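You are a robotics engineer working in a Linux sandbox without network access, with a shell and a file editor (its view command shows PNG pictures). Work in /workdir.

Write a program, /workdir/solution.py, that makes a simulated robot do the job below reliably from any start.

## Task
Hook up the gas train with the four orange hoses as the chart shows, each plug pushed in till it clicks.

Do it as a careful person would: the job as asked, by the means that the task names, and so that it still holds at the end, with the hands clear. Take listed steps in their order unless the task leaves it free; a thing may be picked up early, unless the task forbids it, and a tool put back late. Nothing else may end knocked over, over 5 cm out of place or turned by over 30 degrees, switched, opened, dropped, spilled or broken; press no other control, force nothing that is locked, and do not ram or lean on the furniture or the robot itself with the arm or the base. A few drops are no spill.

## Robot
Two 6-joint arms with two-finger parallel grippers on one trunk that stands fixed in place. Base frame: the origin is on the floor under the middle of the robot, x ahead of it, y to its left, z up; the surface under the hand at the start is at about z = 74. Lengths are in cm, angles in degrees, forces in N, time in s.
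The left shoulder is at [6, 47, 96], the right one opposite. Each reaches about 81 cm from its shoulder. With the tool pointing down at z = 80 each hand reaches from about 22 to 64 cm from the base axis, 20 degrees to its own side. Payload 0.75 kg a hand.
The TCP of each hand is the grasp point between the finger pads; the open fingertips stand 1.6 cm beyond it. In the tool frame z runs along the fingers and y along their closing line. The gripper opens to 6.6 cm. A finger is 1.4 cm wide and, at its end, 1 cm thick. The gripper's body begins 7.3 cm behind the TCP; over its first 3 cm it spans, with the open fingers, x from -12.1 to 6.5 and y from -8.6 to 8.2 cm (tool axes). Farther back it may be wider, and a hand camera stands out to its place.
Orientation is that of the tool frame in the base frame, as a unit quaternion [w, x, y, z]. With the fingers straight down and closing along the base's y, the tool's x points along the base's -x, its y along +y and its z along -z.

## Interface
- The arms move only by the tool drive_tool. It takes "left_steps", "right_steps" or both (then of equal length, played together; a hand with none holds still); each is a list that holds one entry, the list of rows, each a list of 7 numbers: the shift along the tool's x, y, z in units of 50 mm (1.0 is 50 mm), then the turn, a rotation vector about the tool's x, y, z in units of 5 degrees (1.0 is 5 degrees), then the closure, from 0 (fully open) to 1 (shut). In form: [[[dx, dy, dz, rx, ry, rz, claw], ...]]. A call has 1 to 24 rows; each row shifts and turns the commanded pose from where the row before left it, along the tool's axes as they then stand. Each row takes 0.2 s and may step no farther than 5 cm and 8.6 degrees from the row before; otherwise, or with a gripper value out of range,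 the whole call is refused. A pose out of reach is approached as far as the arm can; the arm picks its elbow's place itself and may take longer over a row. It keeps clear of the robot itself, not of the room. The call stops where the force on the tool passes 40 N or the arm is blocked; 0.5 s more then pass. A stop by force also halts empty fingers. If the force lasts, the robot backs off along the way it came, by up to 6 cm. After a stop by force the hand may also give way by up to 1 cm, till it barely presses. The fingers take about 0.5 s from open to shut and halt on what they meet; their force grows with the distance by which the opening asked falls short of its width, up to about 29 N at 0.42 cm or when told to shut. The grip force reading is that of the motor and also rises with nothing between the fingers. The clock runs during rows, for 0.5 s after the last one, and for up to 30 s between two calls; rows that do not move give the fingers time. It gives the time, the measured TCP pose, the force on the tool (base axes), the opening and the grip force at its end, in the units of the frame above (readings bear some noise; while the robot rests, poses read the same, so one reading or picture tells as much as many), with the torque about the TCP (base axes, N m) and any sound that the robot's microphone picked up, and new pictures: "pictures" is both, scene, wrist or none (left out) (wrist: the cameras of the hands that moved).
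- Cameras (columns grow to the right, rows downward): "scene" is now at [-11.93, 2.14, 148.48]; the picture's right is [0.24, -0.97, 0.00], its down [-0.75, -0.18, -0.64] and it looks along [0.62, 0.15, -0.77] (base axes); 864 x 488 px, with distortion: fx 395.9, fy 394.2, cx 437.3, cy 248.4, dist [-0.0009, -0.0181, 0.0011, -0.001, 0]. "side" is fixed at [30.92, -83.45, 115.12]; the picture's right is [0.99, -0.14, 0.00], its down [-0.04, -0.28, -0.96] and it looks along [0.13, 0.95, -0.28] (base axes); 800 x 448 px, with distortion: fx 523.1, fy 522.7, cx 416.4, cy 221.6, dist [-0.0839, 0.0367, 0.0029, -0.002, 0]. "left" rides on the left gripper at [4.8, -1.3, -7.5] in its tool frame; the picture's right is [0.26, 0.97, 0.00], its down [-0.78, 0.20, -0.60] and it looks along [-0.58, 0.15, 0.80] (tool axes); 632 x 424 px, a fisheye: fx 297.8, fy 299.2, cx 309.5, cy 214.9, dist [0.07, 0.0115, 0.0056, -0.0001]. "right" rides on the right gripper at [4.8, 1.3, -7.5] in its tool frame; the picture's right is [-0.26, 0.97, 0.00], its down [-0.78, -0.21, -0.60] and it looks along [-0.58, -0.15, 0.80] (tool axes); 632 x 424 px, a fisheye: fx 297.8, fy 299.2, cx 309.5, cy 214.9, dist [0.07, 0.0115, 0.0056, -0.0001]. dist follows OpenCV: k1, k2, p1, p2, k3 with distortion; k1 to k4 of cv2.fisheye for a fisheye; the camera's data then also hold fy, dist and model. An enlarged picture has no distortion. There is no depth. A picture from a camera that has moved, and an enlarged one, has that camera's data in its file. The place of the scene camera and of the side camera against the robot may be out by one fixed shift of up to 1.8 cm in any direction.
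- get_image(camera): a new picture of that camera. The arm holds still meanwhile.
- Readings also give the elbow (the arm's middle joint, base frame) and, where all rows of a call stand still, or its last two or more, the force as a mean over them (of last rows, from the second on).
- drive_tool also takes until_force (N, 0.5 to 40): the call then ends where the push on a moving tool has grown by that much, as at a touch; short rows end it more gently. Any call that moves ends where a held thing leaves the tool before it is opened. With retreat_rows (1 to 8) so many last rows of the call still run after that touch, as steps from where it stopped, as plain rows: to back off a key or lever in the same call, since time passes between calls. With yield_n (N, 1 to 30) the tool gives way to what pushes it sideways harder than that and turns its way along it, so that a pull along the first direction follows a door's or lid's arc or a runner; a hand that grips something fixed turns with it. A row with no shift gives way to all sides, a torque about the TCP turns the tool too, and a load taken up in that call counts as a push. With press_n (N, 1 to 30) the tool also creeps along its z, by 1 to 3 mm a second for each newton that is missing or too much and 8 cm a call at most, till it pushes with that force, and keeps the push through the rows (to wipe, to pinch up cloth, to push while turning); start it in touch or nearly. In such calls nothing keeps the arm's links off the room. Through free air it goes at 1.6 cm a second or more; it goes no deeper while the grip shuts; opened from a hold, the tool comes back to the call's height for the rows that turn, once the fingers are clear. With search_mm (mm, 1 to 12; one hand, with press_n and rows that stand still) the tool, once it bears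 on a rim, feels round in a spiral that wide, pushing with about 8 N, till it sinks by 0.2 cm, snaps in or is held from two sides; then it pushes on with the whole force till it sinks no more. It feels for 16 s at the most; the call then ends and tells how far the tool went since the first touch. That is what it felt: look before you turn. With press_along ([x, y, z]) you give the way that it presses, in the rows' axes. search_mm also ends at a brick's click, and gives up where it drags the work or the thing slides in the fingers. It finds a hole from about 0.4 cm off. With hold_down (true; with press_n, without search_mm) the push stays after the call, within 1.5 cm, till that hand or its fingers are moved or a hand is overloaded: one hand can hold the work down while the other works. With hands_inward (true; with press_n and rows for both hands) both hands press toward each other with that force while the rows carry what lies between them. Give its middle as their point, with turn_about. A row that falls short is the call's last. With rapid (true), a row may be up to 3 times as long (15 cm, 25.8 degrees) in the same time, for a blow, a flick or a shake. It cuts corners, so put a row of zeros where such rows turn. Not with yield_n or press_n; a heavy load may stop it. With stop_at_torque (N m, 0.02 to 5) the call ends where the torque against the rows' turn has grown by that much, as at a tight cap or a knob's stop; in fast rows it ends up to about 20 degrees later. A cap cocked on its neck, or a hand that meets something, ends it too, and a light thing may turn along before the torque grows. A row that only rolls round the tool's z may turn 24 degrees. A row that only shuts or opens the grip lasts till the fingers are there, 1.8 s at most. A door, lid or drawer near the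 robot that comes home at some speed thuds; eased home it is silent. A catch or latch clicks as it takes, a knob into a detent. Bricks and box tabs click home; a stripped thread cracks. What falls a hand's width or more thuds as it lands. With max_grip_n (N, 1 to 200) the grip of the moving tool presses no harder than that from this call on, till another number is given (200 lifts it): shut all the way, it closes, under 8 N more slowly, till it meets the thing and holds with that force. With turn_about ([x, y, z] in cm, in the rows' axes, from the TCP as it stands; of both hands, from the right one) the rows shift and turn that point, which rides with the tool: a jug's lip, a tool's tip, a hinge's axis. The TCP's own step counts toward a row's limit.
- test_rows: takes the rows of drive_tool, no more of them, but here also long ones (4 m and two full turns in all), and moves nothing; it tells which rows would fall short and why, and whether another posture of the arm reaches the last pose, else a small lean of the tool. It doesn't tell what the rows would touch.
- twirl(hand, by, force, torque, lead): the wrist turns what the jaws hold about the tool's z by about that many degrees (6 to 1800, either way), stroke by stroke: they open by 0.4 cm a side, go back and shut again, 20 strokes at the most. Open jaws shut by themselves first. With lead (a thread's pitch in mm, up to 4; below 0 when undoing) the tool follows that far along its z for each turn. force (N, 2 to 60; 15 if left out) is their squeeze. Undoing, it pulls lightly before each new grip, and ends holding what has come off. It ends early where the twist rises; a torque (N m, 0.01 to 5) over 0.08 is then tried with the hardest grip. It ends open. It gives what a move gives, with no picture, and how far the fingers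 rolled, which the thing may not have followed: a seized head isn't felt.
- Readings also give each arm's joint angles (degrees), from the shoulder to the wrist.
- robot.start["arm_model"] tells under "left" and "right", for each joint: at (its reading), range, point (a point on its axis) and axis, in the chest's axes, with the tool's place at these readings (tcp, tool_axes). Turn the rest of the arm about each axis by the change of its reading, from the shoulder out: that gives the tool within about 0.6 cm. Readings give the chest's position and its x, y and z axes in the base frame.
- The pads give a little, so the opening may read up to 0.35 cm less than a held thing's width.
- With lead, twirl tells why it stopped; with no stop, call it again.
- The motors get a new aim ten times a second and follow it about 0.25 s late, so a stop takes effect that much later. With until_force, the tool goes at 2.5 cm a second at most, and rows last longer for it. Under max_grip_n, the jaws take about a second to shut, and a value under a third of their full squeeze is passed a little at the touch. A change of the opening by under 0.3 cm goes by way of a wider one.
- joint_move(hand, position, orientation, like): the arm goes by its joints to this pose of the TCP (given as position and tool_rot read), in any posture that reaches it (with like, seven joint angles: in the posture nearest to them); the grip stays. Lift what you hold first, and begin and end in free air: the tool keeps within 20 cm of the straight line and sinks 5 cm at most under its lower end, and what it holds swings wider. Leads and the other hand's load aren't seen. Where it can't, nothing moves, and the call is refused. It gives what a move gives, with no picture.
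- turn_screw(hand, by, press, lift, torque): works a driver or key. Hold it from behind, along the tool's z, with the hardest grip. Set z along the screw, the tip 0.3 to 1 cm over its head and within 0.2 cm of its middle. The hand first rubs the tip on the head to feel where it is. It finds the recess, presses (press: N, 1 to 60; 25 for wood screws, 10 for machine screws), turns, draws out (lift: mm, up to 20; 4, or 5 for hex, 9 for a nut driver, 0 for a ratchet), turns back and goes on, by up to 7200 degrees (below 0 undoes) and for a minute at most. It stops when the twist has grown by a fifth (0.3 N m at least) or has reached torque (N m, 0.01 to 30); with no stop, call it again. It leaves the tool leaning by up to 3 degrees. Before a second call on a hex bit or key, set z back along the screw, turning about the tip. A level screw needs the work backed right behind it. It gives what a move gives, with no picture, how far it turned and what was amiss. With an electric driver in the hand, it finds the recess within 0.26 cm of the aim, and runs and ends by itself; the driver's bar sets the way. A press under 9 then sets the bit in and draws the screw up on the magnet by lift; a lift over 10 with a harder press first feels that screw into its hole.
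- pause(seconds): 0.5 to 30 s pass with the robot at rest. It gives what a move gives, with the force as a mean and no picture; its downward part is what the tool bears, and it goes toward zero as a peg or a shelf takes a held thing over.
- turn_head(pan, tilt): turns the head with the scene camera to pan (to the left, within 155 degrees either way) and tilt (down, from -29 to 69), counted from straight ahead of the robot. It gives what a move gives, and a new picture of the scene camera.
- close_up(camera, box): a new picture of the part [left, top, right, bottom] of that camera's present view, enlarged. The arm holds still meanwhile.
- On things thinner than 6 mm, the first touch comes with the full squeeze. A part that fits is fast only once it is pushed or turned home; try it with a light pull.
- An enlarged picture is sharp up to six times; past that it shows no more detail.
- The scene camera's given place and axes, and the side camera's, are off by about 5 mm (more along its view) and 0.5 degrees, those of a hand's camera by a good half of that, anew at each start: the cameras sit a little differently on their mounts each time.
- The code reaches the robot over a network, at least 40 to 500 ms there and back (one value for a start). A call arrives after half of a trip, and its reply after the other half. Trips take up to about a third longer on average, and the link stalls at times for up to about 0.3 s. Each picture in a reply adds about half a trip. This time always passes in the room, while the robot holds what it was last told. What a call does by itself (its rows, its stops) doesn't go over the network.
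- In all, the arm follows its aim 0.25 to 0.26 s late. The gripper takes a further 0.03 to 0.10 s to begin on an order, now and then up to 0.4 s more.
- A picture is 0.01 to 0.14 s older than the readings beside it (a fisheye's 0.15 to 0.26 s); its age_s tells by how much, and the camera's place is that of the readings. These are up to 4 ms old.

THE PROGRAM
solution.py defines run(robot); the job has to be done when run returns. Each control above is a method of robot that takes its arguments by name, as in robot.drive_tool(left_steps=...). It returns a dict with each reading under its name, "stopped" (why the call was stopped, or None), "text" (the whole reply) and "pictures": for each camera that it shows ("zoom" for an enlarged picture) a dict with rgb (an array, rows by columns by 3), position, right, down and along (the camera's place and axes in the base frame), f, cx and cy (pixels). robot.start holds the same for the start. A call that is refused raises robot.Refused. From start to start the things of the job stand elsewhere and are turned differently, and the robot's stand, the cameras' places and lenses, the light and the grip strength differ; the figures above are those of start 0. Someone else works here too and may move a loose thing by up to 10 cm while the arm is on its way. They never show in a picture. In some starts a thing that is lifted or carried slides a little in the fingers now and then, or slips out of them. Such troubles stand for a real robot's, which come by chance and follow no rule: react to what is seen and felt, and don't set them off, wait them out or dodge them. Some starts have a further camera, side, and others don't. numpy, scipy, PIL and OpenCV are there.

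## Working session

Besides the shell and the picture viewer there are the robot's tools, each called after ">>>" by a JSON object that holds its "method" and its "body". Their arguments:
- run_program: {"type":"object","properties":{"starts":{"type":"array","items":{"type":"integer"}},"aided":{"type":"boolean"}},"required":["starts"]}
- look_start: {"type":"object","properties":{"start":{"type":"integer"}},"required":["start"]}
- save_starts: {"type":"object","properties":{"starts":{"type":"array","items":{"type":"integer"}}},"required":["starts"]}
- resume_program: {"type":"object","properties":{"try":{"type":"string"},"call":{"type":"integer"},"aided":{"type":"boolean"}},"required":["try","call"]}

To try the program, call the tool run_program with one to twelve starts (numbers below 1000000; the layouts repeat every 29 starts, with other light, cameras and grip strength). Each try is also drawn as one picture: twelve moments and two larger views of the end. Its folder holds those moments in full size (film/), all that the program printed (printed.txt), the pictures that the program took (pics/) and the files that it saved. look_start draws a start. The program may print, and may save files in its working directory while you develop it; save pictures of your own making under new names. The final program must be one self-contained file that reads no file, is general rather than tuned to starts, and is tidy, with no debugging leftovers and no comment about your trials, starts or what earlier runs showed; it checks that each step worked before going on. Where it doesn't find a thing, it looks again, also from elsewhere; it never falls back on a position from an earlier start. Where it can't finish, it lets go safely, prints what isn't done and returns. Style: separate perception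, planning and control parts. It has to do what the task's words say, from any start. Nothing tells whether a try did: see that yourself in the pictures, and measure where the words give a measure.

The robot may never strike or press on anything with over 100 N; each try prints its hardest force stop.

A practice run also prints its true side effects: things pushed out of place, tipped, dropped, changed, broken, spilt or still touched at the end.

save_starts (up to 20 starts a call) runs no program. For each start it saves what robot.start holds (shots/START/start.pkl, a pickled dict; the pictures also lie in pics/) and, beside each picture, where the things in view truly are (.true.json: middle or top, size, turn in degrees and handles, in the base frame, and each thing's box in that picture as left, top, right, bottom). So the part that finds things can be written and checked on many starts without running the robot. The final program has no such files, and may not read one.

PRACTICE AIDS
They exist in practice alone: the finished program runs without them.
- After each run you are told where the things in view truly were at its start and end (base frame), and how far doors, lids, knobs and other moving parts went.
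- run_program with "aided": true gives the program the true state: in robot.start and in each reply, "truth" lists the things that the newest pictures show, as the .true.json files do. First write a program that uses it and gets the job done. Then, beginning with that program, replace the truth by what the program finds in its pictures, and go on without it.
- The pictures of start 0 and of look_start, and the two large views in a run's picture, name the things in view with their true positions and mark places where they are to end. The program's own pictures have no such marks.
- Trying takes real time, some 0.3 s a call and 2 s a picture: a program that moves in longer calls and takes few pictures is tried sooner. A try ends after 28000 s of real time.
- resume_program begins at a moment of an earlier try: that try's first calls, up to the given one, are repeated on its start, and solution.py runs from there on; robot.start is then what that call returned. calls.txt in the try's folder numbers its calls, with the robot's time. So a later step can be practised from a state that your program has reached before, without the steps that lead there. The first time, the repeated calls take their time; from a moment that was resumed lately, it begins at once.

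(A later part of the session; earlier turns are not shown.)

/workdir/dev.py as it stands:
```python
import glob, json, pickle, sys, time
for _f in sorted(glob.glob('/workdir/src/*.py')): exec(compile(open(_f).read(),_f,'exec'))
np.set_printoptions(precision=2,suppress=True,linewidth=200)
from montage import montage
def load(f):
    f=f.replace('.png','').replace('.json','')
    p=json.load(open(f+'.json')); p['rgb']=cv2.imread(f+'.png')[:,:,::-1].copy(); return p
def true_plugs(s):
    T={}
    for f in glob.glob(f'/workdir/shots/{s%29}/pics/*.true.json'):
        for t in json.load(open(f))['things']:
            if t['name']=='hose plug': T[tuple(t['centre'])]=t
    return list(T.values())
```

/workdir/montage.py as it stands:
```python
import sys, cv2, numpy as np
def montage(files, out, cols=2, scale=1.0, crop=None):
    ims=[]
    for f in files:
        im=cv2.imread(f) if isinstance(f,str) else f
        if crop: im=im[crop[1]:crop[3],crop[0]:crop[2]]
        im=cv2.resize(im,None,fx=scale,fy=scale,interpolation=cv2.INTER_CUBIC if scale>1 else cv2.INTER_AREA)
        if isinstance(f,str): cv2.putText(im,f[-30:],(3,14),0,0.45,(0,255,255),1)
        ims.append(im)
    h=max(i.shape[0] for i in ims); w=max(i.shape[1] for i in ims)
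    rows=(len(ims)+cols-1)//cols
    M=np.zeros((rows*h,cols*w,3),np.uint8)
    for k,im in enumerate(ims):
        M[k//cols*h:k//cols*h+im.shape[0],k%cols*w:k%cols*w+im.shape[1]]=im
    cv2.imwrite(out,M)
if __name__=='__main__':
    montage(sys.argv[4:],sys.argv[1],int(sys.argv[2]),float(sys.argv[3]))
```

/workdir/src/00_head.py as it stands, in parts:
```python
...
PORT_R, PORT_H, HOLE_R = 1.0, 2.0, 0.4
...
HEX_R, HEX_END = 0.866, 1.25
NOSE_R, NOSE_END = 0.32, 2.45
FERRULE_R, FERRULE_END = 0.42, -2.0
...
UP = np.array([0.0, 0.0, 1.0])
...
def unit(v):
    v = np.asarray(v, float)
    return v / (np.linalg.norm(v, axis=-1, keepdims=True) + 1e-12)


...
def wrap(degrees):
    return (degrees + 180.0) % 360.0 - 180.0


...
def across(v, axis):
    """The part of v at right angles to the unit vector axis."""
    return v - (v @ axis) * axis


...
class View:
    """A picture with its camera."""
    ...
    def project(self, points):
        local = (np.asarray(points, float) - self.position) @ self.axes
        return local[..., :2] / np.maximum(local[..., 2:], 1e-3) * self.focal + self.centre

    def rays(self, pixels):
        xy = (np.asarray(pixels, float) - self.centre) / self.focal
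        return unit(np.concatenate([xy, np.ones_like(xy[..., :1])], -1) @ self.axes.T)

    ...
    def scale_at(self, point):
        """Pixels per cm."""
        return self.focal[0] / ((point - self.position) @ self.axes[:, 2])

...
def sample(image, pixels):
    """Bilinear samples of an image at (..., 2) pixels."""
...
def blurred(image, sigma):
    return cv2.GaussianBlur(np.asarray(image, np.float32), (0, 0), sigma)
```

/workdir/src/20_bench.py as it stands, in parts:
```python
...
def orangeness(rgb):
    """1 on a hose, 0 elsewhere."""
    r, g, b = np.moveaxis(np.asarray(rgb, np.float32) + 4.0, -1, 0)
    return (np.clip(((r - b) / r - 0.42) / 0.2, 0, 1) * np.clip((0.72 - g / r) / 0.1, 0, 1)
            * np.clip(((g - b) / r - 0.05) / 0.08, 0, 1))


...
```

>>> {"method": "resume_program", "body": {"try": "005_start6", "call": 10, "aided": true}}

```text
start 6: the program ran to its end; ended at 44 s after 12 calls; force stops 0; side effects: gt hose2 b is still touched; picture: runs/020_start6/film.png
truly, at the start (base frame, cm): orange hose middle [41.7, 7.8, 74.4]; hose plug middle [39.7, 23.2, 74.7], turned -173.0 degrees; hose plug middle [43.7, -7.6, 74.7], turned -173.0 degrees; orange hose middle [40.2, -6.9, 74.4]; hose plug middle [38.6, 8.6, 74.7], turned -174.0 degrees; hose plug middle [41.9, -22.3, 74.7], turned -174.0 degrees; orange hose middle [35.5, -10.4, 74.4]; hose plug middle [34.9, 5.1, 74.7], turned -178.0 degrees; hose plug middle [36.0, -25.9, 74.7], turned -178.0 degrees; orange hose middle [28.1, -14.7, 74.4]; hose plug middle [27.7, 0.8, 74.7], turned -178.0 degrees; hose plug middle [28.5, -30.2, 74.7], turned -178.0 degrees; ampoule case middle [38.5, 42.0, 74.9], turned -10.0 degrees
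truly, at the end (base frame, cm): orange hose middle [41.7, 7.8, 74.4]; hose plug middle [39.7, 23.2, 74.7], turned -173.0 degrees; hose plug middle [43.7, -7.6, 74.7], turned -173.0 degrees; orange hose middle [40.2, -6.9, 74.4]; hose plug middle [38.6, 8.6, 74.7], turned -174.0 degrees; hose plug middle [41.9, -22.3, 74.7], turned -174.0 degrees; orange hose middle [42.0, -12.9, 119.6]; hose plug middle [45.2, -1.2, 112.7], turned -113.0 degrees; hose plug middle [39.0, -22.6, 114.2], turned 84.0 degrees; orange hose middle [28.1, -14.7, 74.4]; hose plug middle [27.7, 0.8, 74.7], turned -178.0 degrees; hose plug middle [28.5, -30.2, 74.7], turned -178.0 degrees; ampoule case middle [38.5, 42.0, 74.9], turned -10.0 degrees; brown mailer right inner wall middle [39.8, 51.3, 74.1], turned to 0.0 degrees (shut 90.0, open 0.0); brown mailer right wall top middle [39.8, 54.5, 74.1], turned to 0.0 degrees (shut 90.0, open 0.0); brown mailer right outer wall middle [39.8, 57.7, 74.1], turned to -0.0 degrees (shut 90.0, open 0.0)
truly, parts that move: brown mailer right inner wall turns from 90 (shut) to 0 (open) degrees: 0 at the start, 0 to 0 on the way, 0 at the end; brown mailer right wall top turns from 90 (shut) to 0 (open) degrees: 0 at the start, 0 to 0 on the way, 0 at the end; brown mailer right outer wall turns from 90 (shut) to 0 (open) degrees: -0 at the start, -0 to -0 on the way, -0 at the end
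[[  60.   36.    0.   89.  -42.   98.  -41.]
 [  73.   21.    0.  110.  -82.   99.  -48.]
 [  69.   17.    0.  124. -116.  107.  -30.]
 [  62.   14.    0.  133. -136.  111.   22.]
 [  66.    6.    0.  131. -123.  101.   55.]
 [  70.    0.    0.  117.  -97.   91.   68.]
 [  66.   -6.    0.  105.  -72.   78.   77.]]
[ 61.21  -9.86   0.   100.99 -58.38  70.25  79.46] [61.0, -10.2, 0.0, 102.6, -58.4, 69.8, 79.0]
 None H -7 tilt 1 [array([87.3, 18.6, -7.9])]
 None H -7 tilt 1 [array([82.8, 19.9, -6.3])]
 None H -7 tilt 2 [array([84.2, 19.7, -6.8])]
```

```bash
cd /workdir; python3 - <<'E'
from dev import *
for s in range(29):
    A=None;Hs={}
    for f in glob.glob(f'/workdir/shots/{s}/pics/*.true.json'):
        for t in json.load(open(f))['things']:
            if t['name']=='ampoule case': A=np.array(t['centre'])
    P=true_plugs(s); C=np.array([p['centre'] for p in P]); used=set(); out=[]
    for i,j in sorted(itertools.combinations(range(len(P)),2),key=lambda ij:abs(np.linalg.norm(C[ij[0]]-C[ij[1]])-31.02)+0.05*abs(wrap(2*(P[ij[0]]['yaw']-P[ij[1]]['yaw'])))):
        if i in used or j in used: continue
        used|={i,j}; a,b=sorted((C[i],C[j]),key=lambda c:-c[1]); out.append((a,b))
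    out.sort(key=lambda ab:-(ab[0][0]+ab[1][0]))
    rx=A[0]+14 if A is not None else np.nan
    print(s,'row %.1f G %.0f'%(rx,A[1]-21 if A is not None else np.nan),' | '.join('%4.1f,%3.0f%s %4.1f,%3.0f%s'%(rx-a[0],a[1],'^' if a[2]>74.95 else ' ',rx-b[0],b[1],'^' if b[2]>74.95 else ' ') for a,b in out),len(P))
E
```

```text
0 row 52.5 G 21  7.1, 16   7.2,-15  | 13.0,  8   7.6,-22  | 13.7,  5^ 25.9,-24  | 26.3, 15  17.8,-14  8
1 row nan G nan  nan, 21   nan,-10  |  nan,  8   nan,-22  |  nan, 22   nan, -9  |  nan,  7   nan,-20  8
2 row 47.5 G 16 10.2,  4  14.7,-27  | 18.7, -7   7.3,-36  | 16.2, 12  20.2,-18  | 21.7,  1  17.0,-30  8
3 row 52.5 G 26  7.3, 27   9.1, -4  | 13.5, 19  13.1,-12  | 19.2, 21  17.9,-10  | 23.3, 21  24.6,-10  8
4 row nan G nan  nan, 26   nan, -5  |  nan, 14   nan,-17  |  nan, 22   nan, -8  |  nan, 13   nan,-18  8
5 row 47.5 G 16  9.5, 14   7.8,-17  | 12.4,  3  11.4,-28  | 22.6, -6  12.8,-35  | 23.8, 15  16.1,-15  8
6 row 52.5 G 21 12.8, 23   8.8, -8  | 13.9,  9  10.6,-22  | 17.6,  5  16.5,-26  | 24.8,  1  24.0,-30  8
7 row 52.5 G 26  9.5, 24   7.3, -7  | 15.1, 23  14.1, -8  | 17.3, 16  23.1,-14  | 30.1,  7  12.0,-18  8
8 row 52.5 G 21  7.6, 22  10.6, -9  | 11.4,  9   7.5,-22  | 13.0, 16  10.7,-14  | 22.7,  9  19.9,-22  8
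9 row nan G nan  nan, 32   nan,  1  |  nan, 24   nan, -7  |  nan, 18   nan,-13  |  nan, 16   nan,-15  8
10 row nan G nan  nan, 33   nan,  2  |  nan, 24   nan, -7  |  nan, 30   nan, -1  |  nan, 23   nan, -8  8
11 row 52.5 G 26  7.8, 23   7.3, -8  | 12.5, 14  10.9,-16  | 17.0, 26  16.0, -5  | 19.6, 19  24.4,-12  8
12 row 42.5 G 21 11.3, 24   7.9, -7  | 10.9, 13  14.1,-17  | 18.5, 19  18.7,-12  | 20.1, 11  24.0,-20  8
13 row 52.5 G 26 10.4, 28   7.6, -3  | 11.4, 20  12.0,-11  | 21.4, 19  16.0,-12  | 25.8,  8  18.8,-22  8
14 row 52.5 G 16  9.5, 11   8.5,-20  | 10.2, 22  13.9, -9  | 14.7, 12  15.0,-19  | 23.0, -6  15.1,-36  8
15 row nan G nan  nan, 28   nan, -3  |  nan, 29   nan, -2  |  nan,  9   nan,-22  |  nan, 20   nan,-10  8
16 row 47.5 G 26  6.7, 27  14.3, -3  | 13.6, 27   9.5, -4  | 16.5, 14  18.1,-17  | 24.8, 10  24.1,-21  8
17 row 47.5 G 26  7.8, 28   9.3, -3  | 12.5, 18  10.7,-13  | 23.3, 11  15.8,-19  | 19.4, 22  22.0, -9  8
18 row 52.5 G 26  8.0, 26   7.5, -4  | 16.2,  4  12.1,-27  | 19.4, 26  12.1, -5  | 23.5,  8  24.1,-23  8
19 row nan G nan  nan, 22   nan, -8  |  nan, 16   nan,-15  |  nan, -1   nan,-31  |  nan, 15   nan,-16  8
20 row 47.5 G 26  7.3, 28   5.6, -3  | 11.7, 17   8.5,-14  | 15.0, 28  15.3, -3  | 22.6,  6  20.6,-25  8
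21 row nan G nan  nan, 19   nan,-12  |  nan, 20   nan,-11  |  nan,  8   nan,-22  |  nan,  6   nan,-25  8
22 row 52.5 G 26  7.2, 28   9.8, -2  | 14.9, 28  16.2, -3  | 19.5, 20  17.9,-11  | 20.5,  8  19.0,-23  8
23 row nan G nan  nan, 36   nan,  6  |  nan, 23   nan, -5  |  nan, 30   nan,  6  |  nan, 34   nan,  2  8
24 row 52.5 G 16 13.0, 17   8.5,-14  | 13.2,  7  11.0,-24  | 17.6,  6  14.1,-25  | 24.2, -7  12.0,-35  8
25 row nan G nan  nan, 34   nan,  3  |  nan, 28   nan, -3  |  nan, 30   nan, -0  |  nan, 20   nan,-11  8
26 row 52.5 G 26  8.3, 26   9.3, -5  | 12.4, 20   6.3,-11  | 17.1,  4  10.7,-26  | 23.0,  5  16.4,-25  8
27 row 52.5 G 36 10.8, 37   6.1,  7  | 17.2, 25   8.9, -5  | 16.0, 29  15.9, -2  | 22.5, 15  23.5,-16  8
28 row 52.5 G 26 12.3, 11   7.7,-20  | 12.6, 28   7.8, -3  | 17.5, 12  16.9,-19  | 23.6, 19  20.5,-12  8
```

```bash
cd /workdir; cat > src/30_fit.py <<'E'
# ----------------------------------------------------------------------------
# Perception: fitting the outline of a plug or a port to a close picture
# ----------------------------------------------------------------------------
class Fit:
    """Where a round or six-sided thing is: a point on its axis and its axes, z along it."""

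    def __init__(self, point, axes, score=0.0):
        self.point, self.axes, self.score = np.asarray(point, float), np.asarray(axes, float), score

    @property
    def axis(self):
        return self.axes[:, 2]

    def along(self, distance):
        return self.point + distance * self.axis

    def moved(self, point, axes):
        """The same in the outer frame of a frame that has this origin and these axes."""
        return Fit(point + axes @ self.point, axes @ self.axes, self.score)


def frame_along(axis, hint):
    """Axes with z along axis and x toward hint."""
    z = unit(axis)
    x = unit(across(np.asarray(hint, float), z))
    return np.stack([x, np.cross(z, x), z], -1)


def ring(radius, level, angles):
    level = np.broadcast_to(level, np.shape(angles))
    return np.stack([radius * np.cos(angles), radius * np.sin(angles), level], -1)


def flanks(eye, radius, low, high):
    """The two sides of a cylinder that show against the background, for eyes in its frame."""
    angles = np.arctan2(eye[:, 1:2], eye[:, :1]) + half_turn(eye, radius) * [-1, 1]
    ends = np.stack([ring(radius, low, angles), ring(radius, high, angles)], 2)
    ends[:, 0] = ends[:, 0, ::-1].copy()
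    return ends


def half_turn(eye, radius):
    return np.arccos(np.clip(radius / np.hypot(eye[:, :1], eye[:, 1:2]), 0, 1))


def rim(eye, radius, level, near, pieces=4):
    """The near or the far arc of a circle, as chords."""
    facing, half = np.arctan2(eye[:, 1:2], eye[:, :1]), half_turn(eye, radius)
    middle, half = (facing, half) if near else (facing + np.pi, np.pi - half)
    grow = 1 + (np.pi / pieces) ** 2 / 12
    points = ring(radius * grow, level, middle + half * np.linspace(-1, 1, pieces + 1))
    return np.stack([points[:, :-1], points[:, 1:]], 2)


def end_rim(eye, radius, level, outward, pieces=4):
    """The arc of a cylinder's end that shows against the background."""
    hidden = (eye[:, 2] - level) * outward < 0
    return np.where(hidden[:, None, None, None], rim(eye, radius, level, True, pieces),
                    rim(eye, radius, level, False, pieces))


def plug_outline(eye):
    """Edges in the plug's frame, each as (ends, weight, inner point, dark inside)."""
    angles = np.arange(7) * np.pi / 3
    back, front = ring(HEX_R, -HEX_END, angles), ring(HEX_R, HEX_END, angles)
    faces = eye @ ring(1.0, 0.0, angles[:6] + np.pi / 6).T > HEX_R * np.sqrt(0.75)
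    before = np.roll(faces, 1, axis=1)
    long = np.stack([back[:6], front[:6]], 1)[None]
    return [(long, 1.0 * (faces != before), 0.0, True),
            (long, 0.3 * (faces & before), 0.0, False),
            (np.stack([front[:6], front[1:]], 1)[None], 0.5 * (faces != (eye[:, 2:] > HEX_END)), 0.0, True),
            (np.stack([back[:6], back[1:]], 1)[None], 0.3 * (faces != (eye[:, 2:] < -HEX_END)), 0.0, True),
            (flanks(eye, NOSE_R, HEX_END + 0.25, NOSE_END - CHAMFER), 0.8, 0.0, False),
            (end_rim(eye, NOSE_R - CHAMFER, NOSE_END, 1, 2), 0.15, 0.0, False),
            (flanks(eye, FERRULE_R, FERRULE_END, -HEX_END - 0.25), 0.25, 0.0, False)]


def port_outline(eye):
    """The same for a port, whose frame has z upward from the middle of its top."""
    return [(flanks(eye, PORT_R, -PORT_H + 0.1, -BEVEL), 1.5, -1.0, False),
            (rim(eye, PORT_R - BEVEL, 0.0, False, 6), 0.3, -1.0, False),
            (rim(eye, PORT_R, -PORT_H, True, 6), 0.15, -1.0, False),
            (rim(eye, HOLE_R, 0.0, True), 0.4, 0.0, True),
            (rim(eye, HOLE_R, 0.0, False), 0.4, 0.0, True)]


class OutlineFitter:
    """Moves a model about till the picture changes most across its outline."""

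    def __init__(self, view):
        self.view = view
        self.log = np.log(view.rgb.astype(np.float32) + 20.0)
        self.orange = blurred(orangeness(view.rgb), 2.0)
        self.levels = {}
        self.random = np.random.default_rng(0)

    def level(self, reach):
        """The picture, blurred to suit samples that lie so many pixels off an edge."""
        if reach not in self.levels:
            self.levels[reach] = blurred(self.log, 0.5 * reach)
        return self.levels[reach]

    def pixels(self, points, axes, local):
        """Where points given in each candidate's frame lie in the picture."""
        local = np.broadcast_to(local, (len(points), *np.shape(local)[1:]))
        world = local.reshape(len(points), -1, 3) @ np.swapaxes(axes, 1, 2) + points[:, None]
        return self.view.project(world).reshape(*local.shape[:-1], 2)

    def contrast(self, outline, points, axes, reach, count):
        eye = np.einsum("nij,ni->nj", axes, self.view.position - points)
        image, steps = self.level(reach), ((np.arange(count) + 0.5) / count)[:, None]
        total = weights = 0.0
        for ends, weight, inner, dark in outline(eye):
            a, b = np.moveaxis(self.pixels(points, axes, ends), 2, 0)
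            normal = unit(b - a)[..., ::-1] * [-1, 1]
            centre = self.pixels(points, axes, inner * UP[None, None])
            normal *= np.sign(np.sum((a - centre) * normal, -1, keepdims=True))
            spots = a[:, :, None] + steps * (b - a)[:, :, None]
            inside = np.all((spots > 1) & (spots < self.view.size - 2), -1)
            step = reach * normal[:, :, None]
            change = ((sample(image, spots + step) - sample(image, spots - step)) * inside[..., None]).mean(2)
            size = change.mean(-1) if dark else np.sqrt((change ** 2).mean(-1))
            weight = np.broadcast_to(weight, size.shape)
            total = total + (weight * size / (np.abs(size) + (0.3 if dark else 0.12))).sum(1)
            weights = weights + weight.sum(1)
        return total / weights

    def refine(self, merit, guess, spread, widths, rounds=6, crowd=160):
        """Cross-entropy search about the guess. spread: three shifts and three turns in its axes;
        widths: how far off the outline the picture is sampled, stage by stage, in cm."""
        mean, covariance = np.zeros(6), np.eye(6)
        ranks = np.log(crowd / 4 + 0.5) - np.log(np.arange(1, crowd // 4 + 1))
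        ranks /= ranks.sum()
        scale = self.view.scale_at(guess.point)
        for width in widths:
            reach = max(1.2, round(width * scale, 1))
            for _ in range(rounds):
                tries = self.random.multivariate_normal(mean, covariance, crowd)
                scores = merit(*self.candidates(guess, tries * spread), reach) - 0.002 * (tries ** 2).sum(1)
                best = tries[np.argsort(-scores)[:len(ranks)]]
                covariance = 0.3 * covariance + 0.7 * ((best - mean).T * ranks) @ (best - mean)
                mean = ranks @ best
        points, axes = self.candidates(guess, mean[None] * spread)
        return Fit(points[0], axes[0], float(merit(points, axes, reach)[0]))

    @staticmethod
    def candidates(guess, steps):
        tilts = Rotation.from_rotvec(np.radians(steps[:, 3:] * [1, 1, 0]))
        rolls = Rotation.from_rotvec(np.radians(steps[:, 3:] * [0, 0, 1]))
        return guess.point + steps[:, :3] @ guess.axes.T, guess.axes @ (tilts * rolls).as_matrix()
E
cat >> src/00_head.py <<'E'
CHAMFER=0.12; BEVEL=0.08; PORT_R=0.9
E
cat >> dev.py <<'E'
def draw(view,fits,scale=1.0,gamma=0.7):
    im=(255*(view.rgb[:,:,::-1]/255.)**gamma).astype(np.uint8); im=cv2.resize(im,None,fx=scale,fy=scale,interpolation=cv2.INTER_CUBIC)
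    for outline,f in fits:
        if f is None: continue
        eye=(f.axes.T@(view.position-f.point))[None]
        for ends,w,_,dark in outline(eye):
            P=view.project(ends[0]@f.axes.T+f.point); w=np.broadcast_to(w,(1,len(P)))[0]
            for (a,b),k in zip(P,w):
                if k>0: cv2.line(im,tuple(np.round(((a+.5)*scale-.5)*16).astype(int)),tuple(np.round(((b+.5)*scale-.5)*16).astype(int)),(0,255,0) if dark else (255,0,255),1,cv2.LINE_AA,4)
    return im
E
cat > t_fit.py <<'E'
from dev import *
ims=[]
for f in ['008_start6/pics/034_zoom','009_start6/pics/044_zoom']:
    v=View(load('runs/'+f)); F=OutlineFitter(v); t=time.time()
    px=np.array([[345,545],[253.5,131.5] if '034' in f else [299,278.5]])
    r=v.rays(px); g=Fit(v.position+9.7*r[0],frame_along([0,0,-1],[0,1,0]))
    a=F.refine(lambda p,A,r:F.contrast(plug_outline,p,A,r,4),g,np.array([.15,.5,.3,5,3,10]),(0.15,0.08,0.04,0.02,0.01))
    g=Fit(v.position+11.3*r[1],frame_along([0,0,1],[0,1,0]))
    b=F.refine(lambda p,A,r:F.contrast(port_outline,p,A,r,4),g,np.array([.15,.5,.15,4,3,0]),(0.1,0.06,0.03,0.015,0.01))
    print(a.point,a.axis,a.score,b.point,b.axis,b.score,time.time()-t)
    ims.append(draw(v,[(plug_outline,a),(port_outline,b)],2)[:,260:1000])
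cv2.imwrite('v/a.png',np.hstack(ims))
E
rm -f v/a.png; python3 t_fit.py
```

```text
[ 52.27 -12.68  94.55] [-0.07 -0.   -1.  ] 0.3097485761087273 [ 52.22 -12.77  89.95] [0.04 0.04 1.  ] 0.5482157068947848 0.6846346855163574
[ 51.97 -12.69  93.  ] [-0.03 -0.03 -1.  ] 0.34324147007254746 [ 52.43 -12.72  89.76] [0.03 0.04 1.  ] 0.6111796453204269 0.6386885643005371
```

View /workdir/v/a.png

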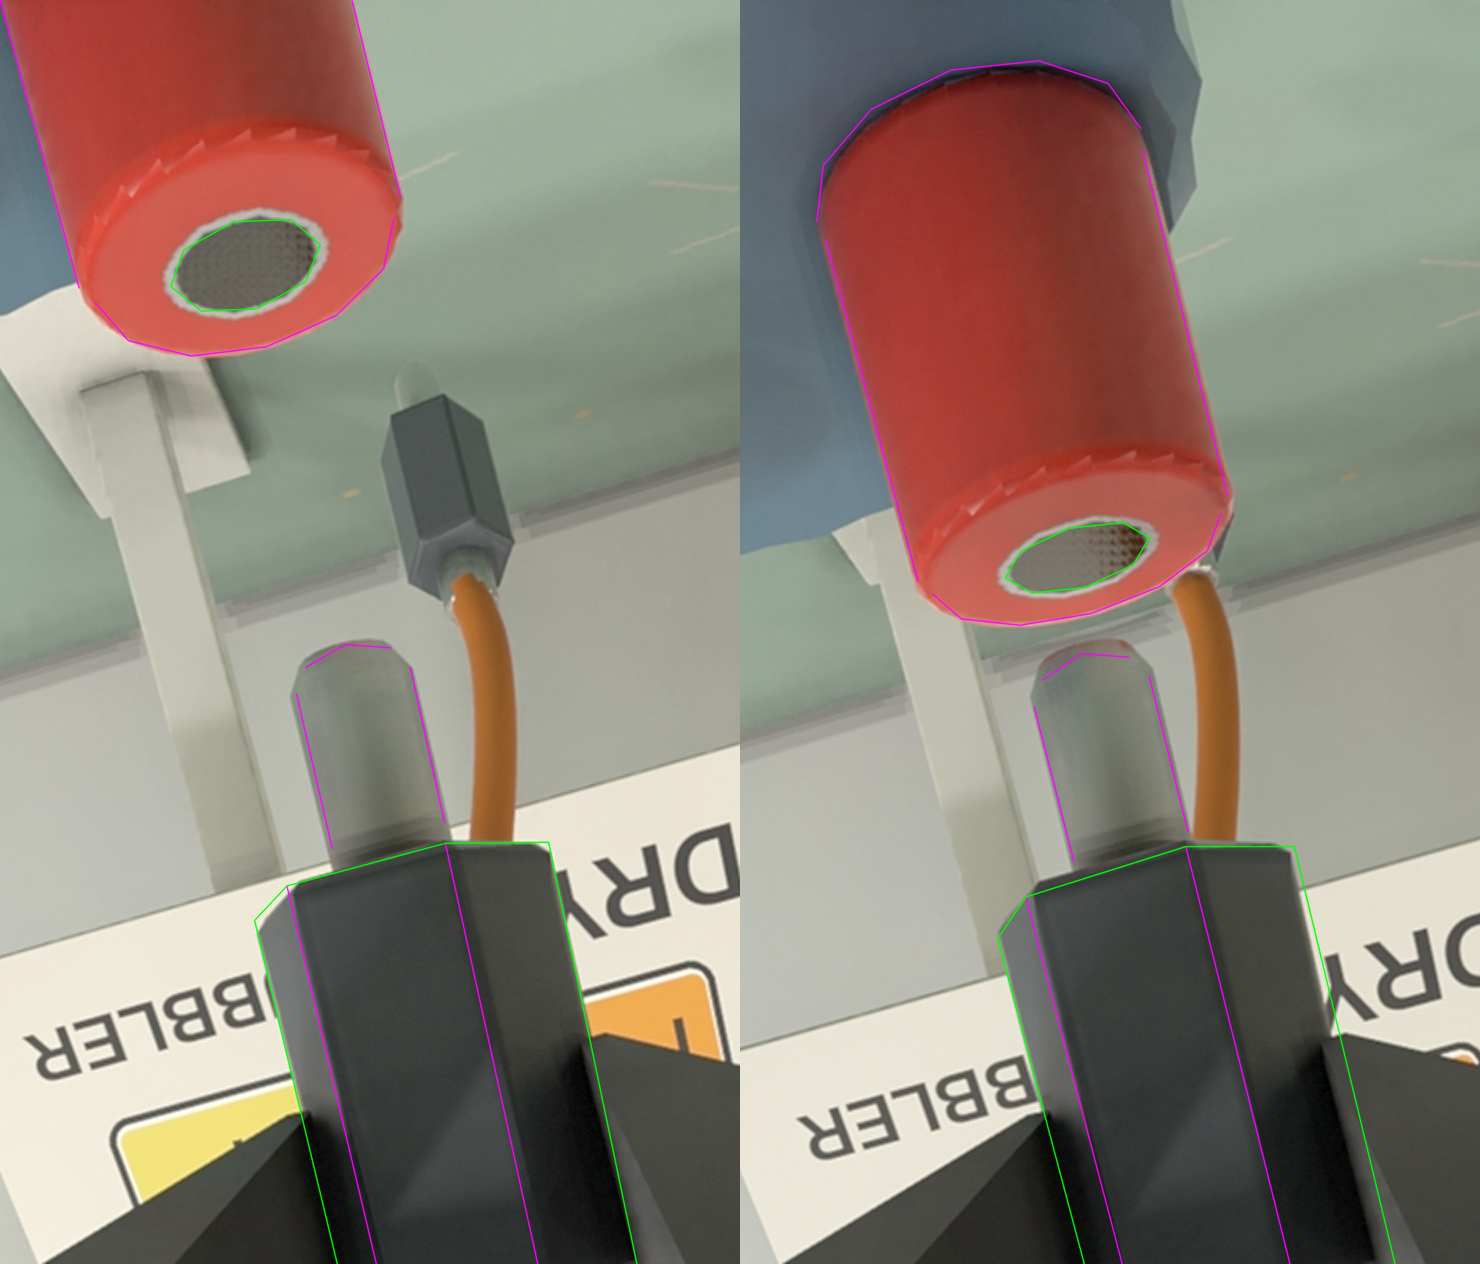

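```bash
cd /workdir; ls runs/013_start6/pics runs/014_start6/pics | grep zoom.png | tr '\n' ' '; rm -f v/a.png; python3 - <<'E'
from dev import *
f=['runs/005_start6/pics/004_zoom.png','runs/005_start6/pics/012_zoom.png','runs/005_start6/pics/019_zoom.png']+sorted(glob.glob('runs/013_start6/pics/*zoom.png'))[-2:]+sorted(glob.glob('runs/014_start6/pics/*zoom.png'))[-2:-1]
print(f)
montage([(255*(cv2.imread(x)/255.)**0.7).astype(np.uint8) for x in f],'v/a.png',3,1.0)
E
```

```text
042_zoom.png 051_zoom.png 057_zoom.png 069_zoom.png 070_zoom.png 082_zoom.png 083_zoom.png ['runs/005_start6/pics/004_zoom.png', 'runs/005_start6/pics/012_zoom.png', 'runs/005_start6/pics/019_zoom.png', 'runs/013_start6/pics/057_zoom.png', 'runs/013_start6/pics/069_zoom.png', 'runs/014_start6/pics/082_zoom.png']
```

View /workdir/v/a.png

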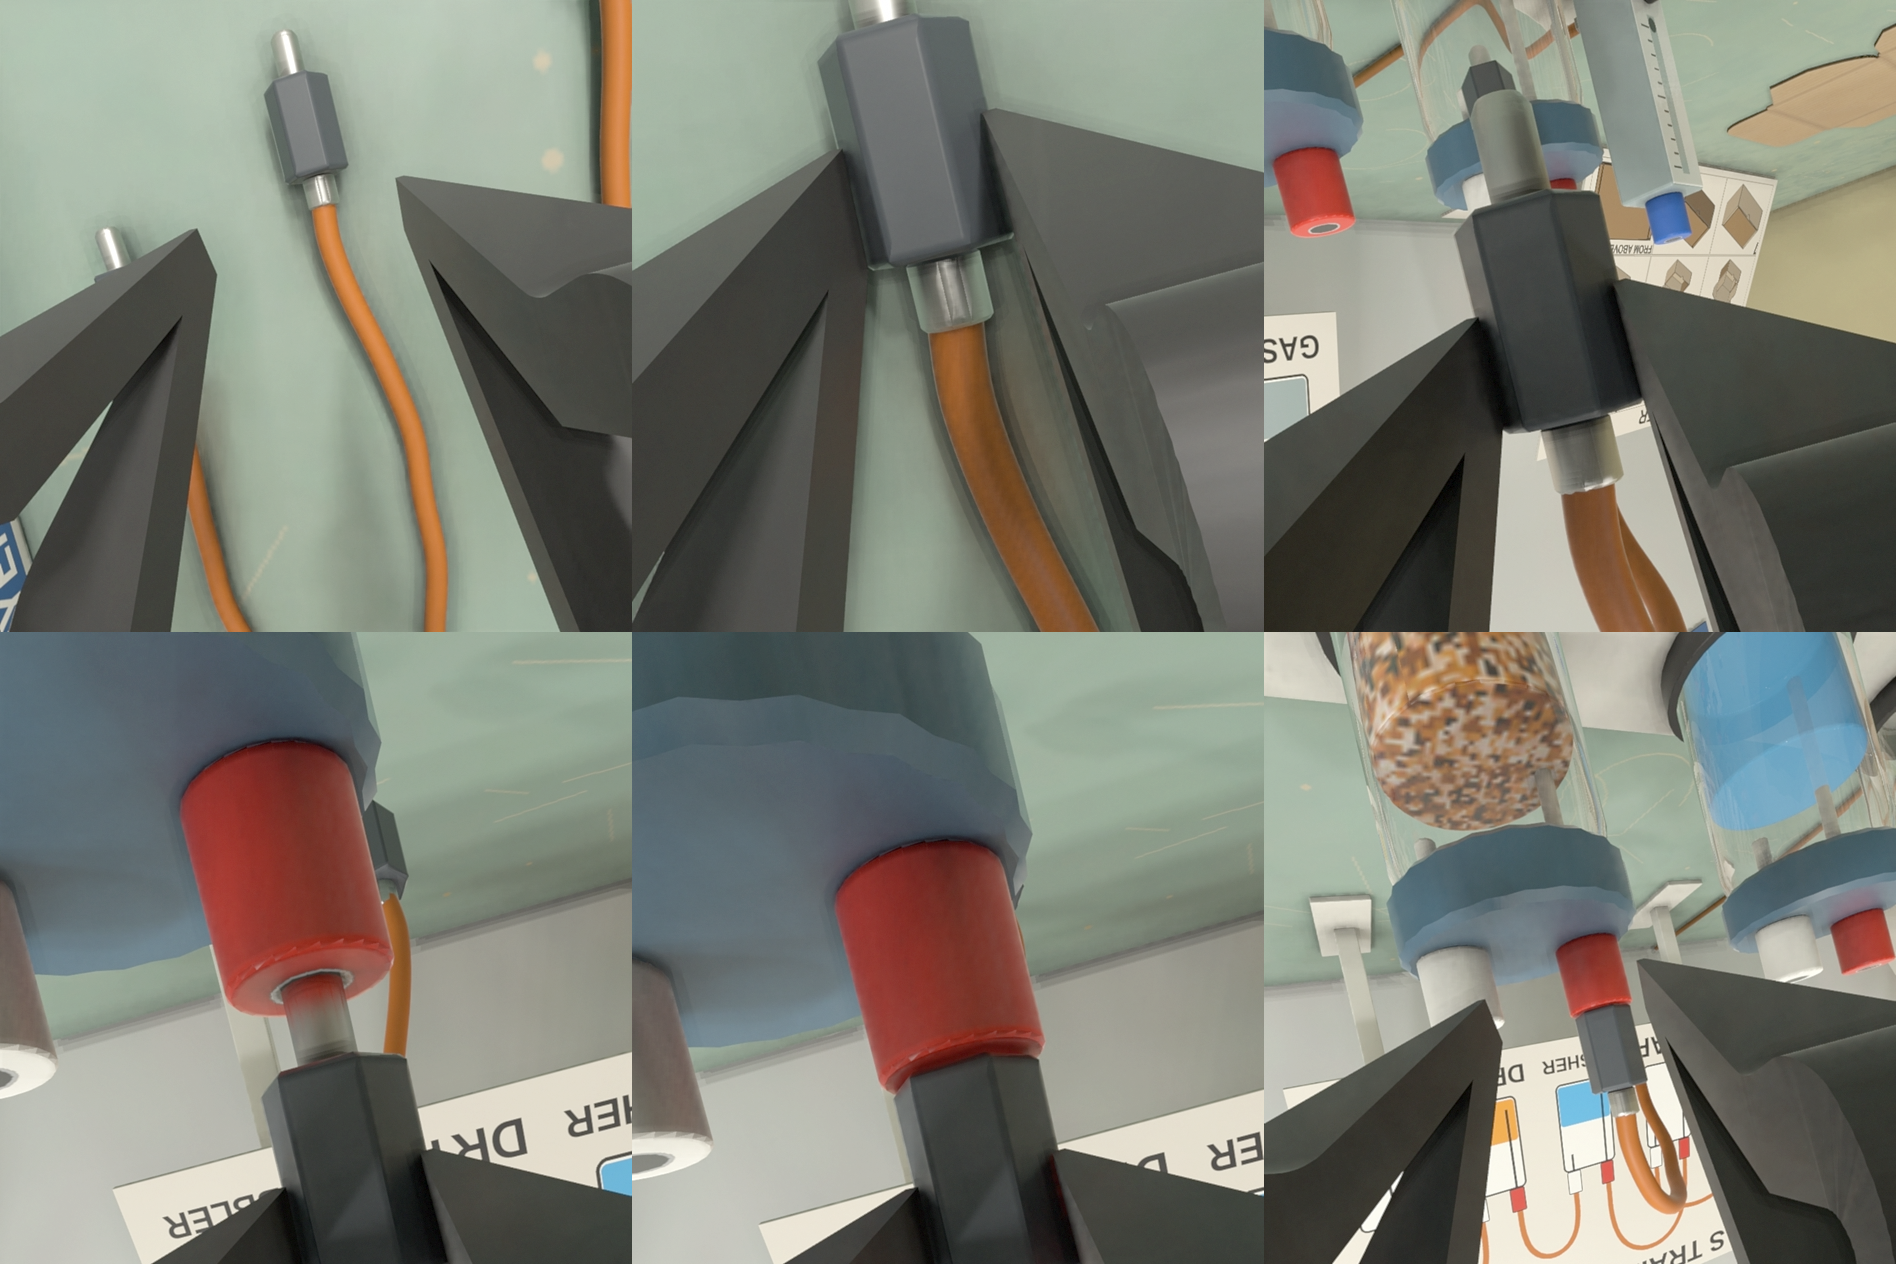

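```bash
cd /workdir; python3 - <<'E'
s=open('src/30_fit.py').read()
i=s.index('def plug_outline'); s=s[:i]+'''def plug_outline(eye):
    """A plug's edges in its own frame, as groups of (ends, weight, rounding, dark inside)."""
    angles = np.arange(7) * np.pi / 3
    radius, end = (HEX_FLAT - HEX_ROUND) / np.sqrt(0.75), HEX_END - HEX_ROUND
    back, front = ring(radius, -end, angles), ring(radius, end, angles)
    faces = eye @ ring(1.0, 0.0, angles[:6] + np.pi / 6).T > HEX_FLAT
    before = np.roll(faces, 1, axis=1)
    long = np.stack([back[:6], front[:6]], 1)[None]
    fronts, backs = np.stack([front[:6], front[1:]], 1)[None], np.stack([back[:6], back[1:]], 1)[None]
    return [(long, 1.0 * (faces != before), HEX_ROUND, True),
            (fronts, 0.5 * (faces != (eye[:, 2:] > end)), HEX_ROUND, True),
            (backs, 0.4 * (faces != (eye[:, 2:] < -end)), HEX_ROUND, True),
            (flanks(eye, NOSE_R, HEX_END + 0.25, NOSE_END - CHAMFER), 0.8, 0.0, False),
            (end_rim(eye, NOSE_R - CHAMFER, NOSE_END, 1, 3), 0.1, 0.0, False),
            (flanks(eye, FERRULE_R, FERRULE_END, -HEX_END - 0.25), 0.25, 0.0, False)]


def port_outline(eye):
    """The same for a port, whose frame has z upward from the middle of its top."""
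    return [(flanks(eye, PORT_R, 0.2 - PORT_H, -0.15), 1.5, 0.0, False),
            (rim(eye, PORT_R - PORT_ROUND, -PORT_ROUND, False, 6), 0.3, PORT_ROUND, False),
            (rim(eye, PORT_R - PORT_ROUND, PORT_ROUND - PORT_H, True, 6), 0.12, PORT_ROUND, False),
            (rim(eye, HOLE_R, 0.0, True), 0.4, 0.0, True),
            (rim(eye, HOLE_R, 0.0, False), 0.4, 0.0, True)]


class OutlineFitter:
    """Moves a model about till its outline lies on the picture's edges."""

    def __init__(self, view):
        self.view = view
        self.log = np.log(view.rgb.astype(np.float32) + 20.0)
        self.orange = blurred(orangeness(view.rgb), 2.0)
        self.levels = {}
        self.random = np.random.default_rng(0)

    def level(self, reach):
        """The picture, blurred to suit samples that lie so many pixels off an edge."""
        if reach not in self.levels:
            self.levels[reach] = blurred(self.log, 0.5 * reach)
        return self.levels[reach]

    def pixels(self, points, axes, local):
        """Where places given in each candidate's own frame lie in the picture."""
        local = np.broadcast_to(local, (len(points), *np.shape(local)[1:]))
        world = local.reshape(len(points), -1, 3) @ np.swapaxes(axes, 1, 2) + points[:, None]
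        return self.view.project(world).reshape(*local.shape[:-1], 2)

    def edges(self, outline, points, axes, count):
        """Spots along each candidate's edges, with outward normals, weights and polarity."""
        groups = outline(np.einsum("nij,ni->nj", axes, self.view.position - points))
        shapes = [(len(points), group[0].shape[1]) for group in groups]
        ends = np.concatenate([np.broadcast_to(g[0], (*s, 2, 3)) for g, s in zip(groups, shapes)], 1)
        weight, rounding, dark = (np.concatenate([np.broadcast_to(g[k], s) for g, s in zip(groups, shapes)], 1)
                                  for k in (1, 2, 3))
        a, b = np.moveaxis(self.pixels(points, axes, ends), 2, 0)
        normal = unit(b - a)[..., ::-1] * [-1, 1]
        inner = self.pixels(points, axes, ends.mean(2) * [0, 0, 1] - [0, 0, 1] * ends.mean(2) * (rounding > 0)[..., None] * 0.8)
        normal *= np.sign(np.sum(((a + b) / 2 - inner) * normal, -1, keepdims=True))
        outward = normal * (rounding * self.view.scale_at(points)[:, None])[..., None]
        spots = (a + outward)[:, :, None] + ((np.arange(count) + 0.5) / count)[:, None] * (b - a)[:, :, None]
        return spots, normal[:, :, None], weight, dark

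    def change(self, spots, normal, dark, reach):
        """How much the picture changes across each edge, from 0 to 1."""
        image = self.level(reach)
        inside = np.all((spots > 1) & (spots < self.view.size - 2), -1, keepdims=True)
        step = ((sample(image, spots + reach * normal) - sample(image, spots - reach * normal)) * inside).mean(-2)
        return np.where(dark, step.mean(-1) / 0.3, np.sqrt((step ** 2).mean(-1)) / 0.12)

    def contrast(self, outline, points, axes, reach, count=4):
        spots, normal, weight, dark = self.edges(outline, points, axes, count)
        change = self.change(spots, normal, dark, reach)
        return (weight * change / (np.abs(change) + 1)).sum(1) / weight.sum(1)

    def search(self, merit, guess, spread, widths, rounds=6, crowd=160):
        """Cross-entropy search about the guess. spread: three shifts and three turns in its axes;
        widths: how far off the outline the picture is sampled, stage by stage, in cm."""
        mean, covariance = np.zeros(6), np.eye(6)
        ranks = np.log(crowd / 4 + 0.5) - np.log(np.arange(1, crowd // 4 + 1))
        ranks /= ranks.sum()
        for width in widths:
            reach = max(1.5, round(width * self.view.scale_at(guess.point), 1))
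            for _ in range(rounds):
                tries = self.random.multivariate_normal(mean, covariance, crowd)
                scores = merit(*candidates(guess, tries * spread), reach) - 0.002 * (tries ** 2).sum(1)
                best = tries[np.argsort(-scores)[:len(ranks)]]
                covariance = 0.3 * covariance + 0.7 * ((best - mean).T * ranks) @ (best - mean)
                mean = ranks @ best
        points, axes = candidates(guess, mean[None] * spread)
        return Fit(points[0], axes[0], float(merit(points, axes, reach)[0]))

    def nearest_edges(self, outline, fit, reach):
        """For short pieces of the outline: where the picture has an edge beside them, and how sure."""
        spots, normal, weight, dark = (a[0] for a in self.edges(outline, fit.point[None], fit.axes[None], 24))
        spots, normal = spots.reshape(-1, 4, 6, 2), normal[:, None]
        shifts = np.arange(-reach, reach + 0.01, 0.25)
        change = self.change(spots + shifts[:, None, None, None, None] * normal, normal, dark[:, None], 1.0)
        peak = change.max(0)
        pull = np.clip(change - 0.8 * peak, 0, None) * (np.abs(shifts[:, None, None] - shifts[change.argmax(0)]) < 1.6)
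        shift = (pull * shifts[:, None, None]).sum(0) / (pull.sum(0) + 1e-9)
        sure = np.clip(peak, 0, None) / (np.abs(peak) + 0.7) * (np.abs(shift) < reach - 0.6)
        return spots.mean(2) + shift[..., None] * normal[:, :, 0], normal[:, :, 0], sure * weight[:, None]

    def polish(self, outline, fit, spread):
        """Least squares on the edges beside the outline, to a fraction of a pixel."""
        step = np.zeros(6)
        for reach in (5.0, 3.0, 2.5):
            found, normal, sure = self.nearest_edges(outline, Fit(*(a[0] for a in candidates(fit, step[None] * spread))), reach)
            for _ in range(4):
                steps = step + np.vstack([np.zeros(6), 1e-3 * np.eye(6)])
                spots = self.edges(outline, *candidates(fit, steps * spread), 4)[0]
                misses = np.sum((spots - found) * normal, -1).reshape(7, -1)
                slopes = (misses[1:] - misses[0]) / 1e-3
                weights = 4 * sure.ravel() / (1 + (misses[0] / (0.25 * reach)) ** 2)
                step -= np.linalg.solve((slopes * weights) @ slopes.T + np.eye(6), (slopes * weights) @ misses[0] + step)
        points, axes = candidates(fit, step[None] * spread)
        return Fit(points[0], axes[0], float(self.contrast(outline, points, axes, 2.0, 12)[0]))


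def candidates(guess, steps):
    """Points and axes of the guess when shifted, tilted and rolled by each of these steps."""
    tilts = Rotation.from_rotvec(np.radians(steps[:, 3:] * [1, 1, 0]))
    rolls = Rotation.from_rotvec(np.radians(steps[:, 3:] * [0, 0, 1]))
    return guess.point + steps[:, :3] @ guess.axes.T, guess.axes @ (tilts * rolls).as_matrix()
'''
s=s.replace("""        inner = self.pixels(points, axes, ends.mean(2) * [0, 0, 1] - [0, 0, 1] * ends.mean(2) * (rounding > 0)[..., None] * 0.8)
""","""        inner = self.pixels(points, axes, inner[..., None] * UP)
""").replace("weight, rounding, dark = (np","weight, inner, rounding, dark = (np").replace("for k in (1, 2, 3))","for k in (1, 2, 3, 4))")
s=s.replace("(ends, weight, rounding, dark inside)","(ends, weight, a level inside, rounding,\n    whether it is dark inside)")
s=s.replace(", HEX_ROUND, True)",", 0.0, HEX_ROUND, True)").replace("0.8, 0.0, False)","0.8, 0.0, 0.0, False)").replace("0.1, 0.0, False)","0.1, 0.0, 0.0, False)").replace("0.25, 0.0, False)","0.25, 0.0, 0.0, False)")
s=s.replace("1.5, 0.0, False)","1.5, -1.0, 0.0, False)").replace(", PORT_ROUND, False)",", -1.0, PORT_ROUND, False)").replace("0.4, 0.0, True)","0.4, 0.0, 0.0, True)")
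s=s.replace("    ends = np.stack([ring(radius, low, angles), ring(radius, high, angles)], 2)\n    ends[:, 0] = ends[:, 0, ::-1].copy()\n    return ends","    return np.stack([ring(radius, low, angles), ring(radius, high, angles)], 2)")
open('src/30_fit.py','w').write(s)
h=open('src/00_head.py').read().replace("CHAMFER=0.12; BEVEL=0.08; PORT_R=0.9","CHAMFER=0.12; PORT_ROUND=0.08; PORT_R=0.9; HEX_FLAT=0.75; HEX_ROUND=0.08")
open('src/00_head.py','w').write(h)
E
cat > t_cal.py <<'E'
import dev
from dev import *
Z=[0,0,-1]
plugs=[('005_start6/pics/004_zoom',[307,127],15.5,[0,-1,0]),('005_start6/pics/012_zoom',[282,140],10.2,[0,-1,0]),('005_start6/pics/019_zoom',[282,312],10.2,Z),
('008_start6/pics/034_zoom',[345,545],9.9,Z),('009_start6/pics/044_zoom',[345,545],9.9,Z),('013_start6/pics/069_zoom',[345,545],9.9,Z),('014_start6/pics/082_zoom',[352,415],15,Z)]
ports=[('008_start6/pics/034_zoom',[253.5,131.5],11.2),('009_start6/pics/044_zoom',[299,278.5],11.2),('008_start6/pics/037_zoom',[267,197],11.2),('013_start6/pics/057_zoom',[312,357],10.9),('013_start6/pics/069_zoom',[330,430],10.6)]
items=[]
for f,px,dist,ax in plugs:
    v=View(load('runs/'+f)); F=OutlineFitter(v); r=v.rays(px); g=Fit(v.position+dist*r,frame_along(ax,np.cross(ax,r)))
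    sp=np.array([.15,.6,.3,5,4,12]); a=F.search(lambda p,A,r:F.contrast(plug_outline,p,A,r),g,sp,(0.15,0.08,0.04)); a=F.polish(plug_outline,a,sp); items.append([f,F,plug_outline,a,sp])
for f,px,dist in ports:
    v=View(load('runs/'+f)); F=OutlineFitter(v); r=v.rays(px); g=Fit(v.position+dist*r,frame_along([0,0,1],[0,1,0]))
    sp=np.array([.15,.5,.15,4,3,0.01]); a=F.search(lambda p,A,r:F.contrast(port_outline,p,A,r),g,sp,(0.1,0.06,0.03)); a=F.polish(port_outline,a,sp); items.append([f,F,port_outline,a,sp])
names=['HEX_ROUND','HEX_END','NOSE_R','NOSE_END','FERRULE_R','PORT_H','HOLE_R','PORT_ROUND']
for it in range(4):
    meas=[F.nearest_edges(o,a,5.0 if it<2 else 3.0) for f,F,o,a,sp in items]
    x0=np.array([getattr(dev,n) for n in names])
    def res(x):
        for n,v,v0 in zip(names,x,x0): setattr(dev,n,v0+0.01*v)
        out=[0.05*x[:len(names)]]
        for k,((f,F,o,a,sp),(found,normal,sure)) in enumerate(zip(items,meas)):
            st=x[len(names)+6*k:][:6]; spots=F.edges(o,*candidates(a,st[None]*sp),4)[0][0]
            out+= [(np.sum((spots-found)*normal,-1)*np.sqrt(4*sure)).ravel(),st*0.5]
        return np.concatenate(out)
    s=least_squares(res,np.zeros(len(names)+6*len(items)),loss='cauchy',f_scale=0.8,max_nfev=12); res(s.x)
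    for k,I in enumerate(items):
        p,A=candidates(I[3],s.x[len(names)+6*k:][:6][None]*I[4]); I[3]=Fit(p[0],A[0])
    print({n:round(float(getattr(dev,n)),3) for n in names},s.cost)
ims=[]
for f,F,o,a,sp in items:
    b=F.polish(o,a,sp); print(f,a.point,a.axis,'->',b.point,b.axis,round(b.score,2))
    im=draw(F.view,[(o,b)],2); c=np.clip(F.view.project(b.along(0.3 if o is plug_outline else -.8))*2,[240,360],[1264-240,1264-360]).astype(int); ims.append(im[c[1]-360:c[1]+360,c[0]-240:c[0]+240])
montage([ims[i] for i in (0,1,2,4,6,7,8,11)],'v/a.png',4,1.0)
E
rm -f v/a.png; time python3 t_cal.py
```

```text
{'HEX_ROUND': 0.09, 'HEX_END': 1.238, 'NOSE_R': 0.315, 'NOSE_END': 2.456, 'FERRULE_R': 0.422, 'PORT_H': 1.991, 'HOLE_R': 0.392, 'PORT_ROUND': 0.103} 173.2579011176363
{'HEX_ROUND': 0.1, 'HEX_END': 1.231, 'NOSE_R': 0.317, 'NOSE_END': 2.457, 'FERRULE_R': 0.421, 'PORT_H': 1.988, 'HOLE_R': 0.392, 'PORT_ROUND': 0.105} 175.58521659346582
{'HEX_ROUND': 0.124, 'HEX_END': 1.224, 'NOSE_R': 0.317, 'NOSE_END': 2.428, 'FERRULE_R': 0.419, 'PORT_H': 1.99, 'HOLE_R': 0.392, 'PORT_ROUND': 0.107} 100.19134635921567
{'HEX_ROUND': 0.175, 'HEX_END': 1.221, 'NOSE_R': 0.309, 'NOSE_END': 2.375, 'FERRULE_R': 0.412, 'PORT_H': 1.99, 'HOLE_R': 0.392, 'PORT_ROUND': 0.106} 94.3210025056766
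005_start6/pics/004_zoom [ 36.26 -26.23  75.36] [ 0.06 -1.   -0.  ] -> [ 36.26 -26.26  75.28] [ 0.06 -1.   -0.  ] 0.47Traceback (most recent call last):
  File "/workdir/t_cal.py", line 32, in <module>
    im=draw(F.view,[(o,b)],2); c=np.clip(F.view.project(b.along(0.3 if o is plug_outline else -.8))*2,[240,360],[1264-240,1264-360]).astype(int); ims.append(im[c[1]-360:c[1]+360,c[0]-240:c[0]+240])
  File "/workdir/dev.py", line 19, in draw
    for ends,w,_,dark in outline(eye):
        ^^^^^^^^^^^^^
ValueError: too many values to unpack (expected 4)

real	1m5.980s
user	1m7.542s
sys	0m0.912s
```

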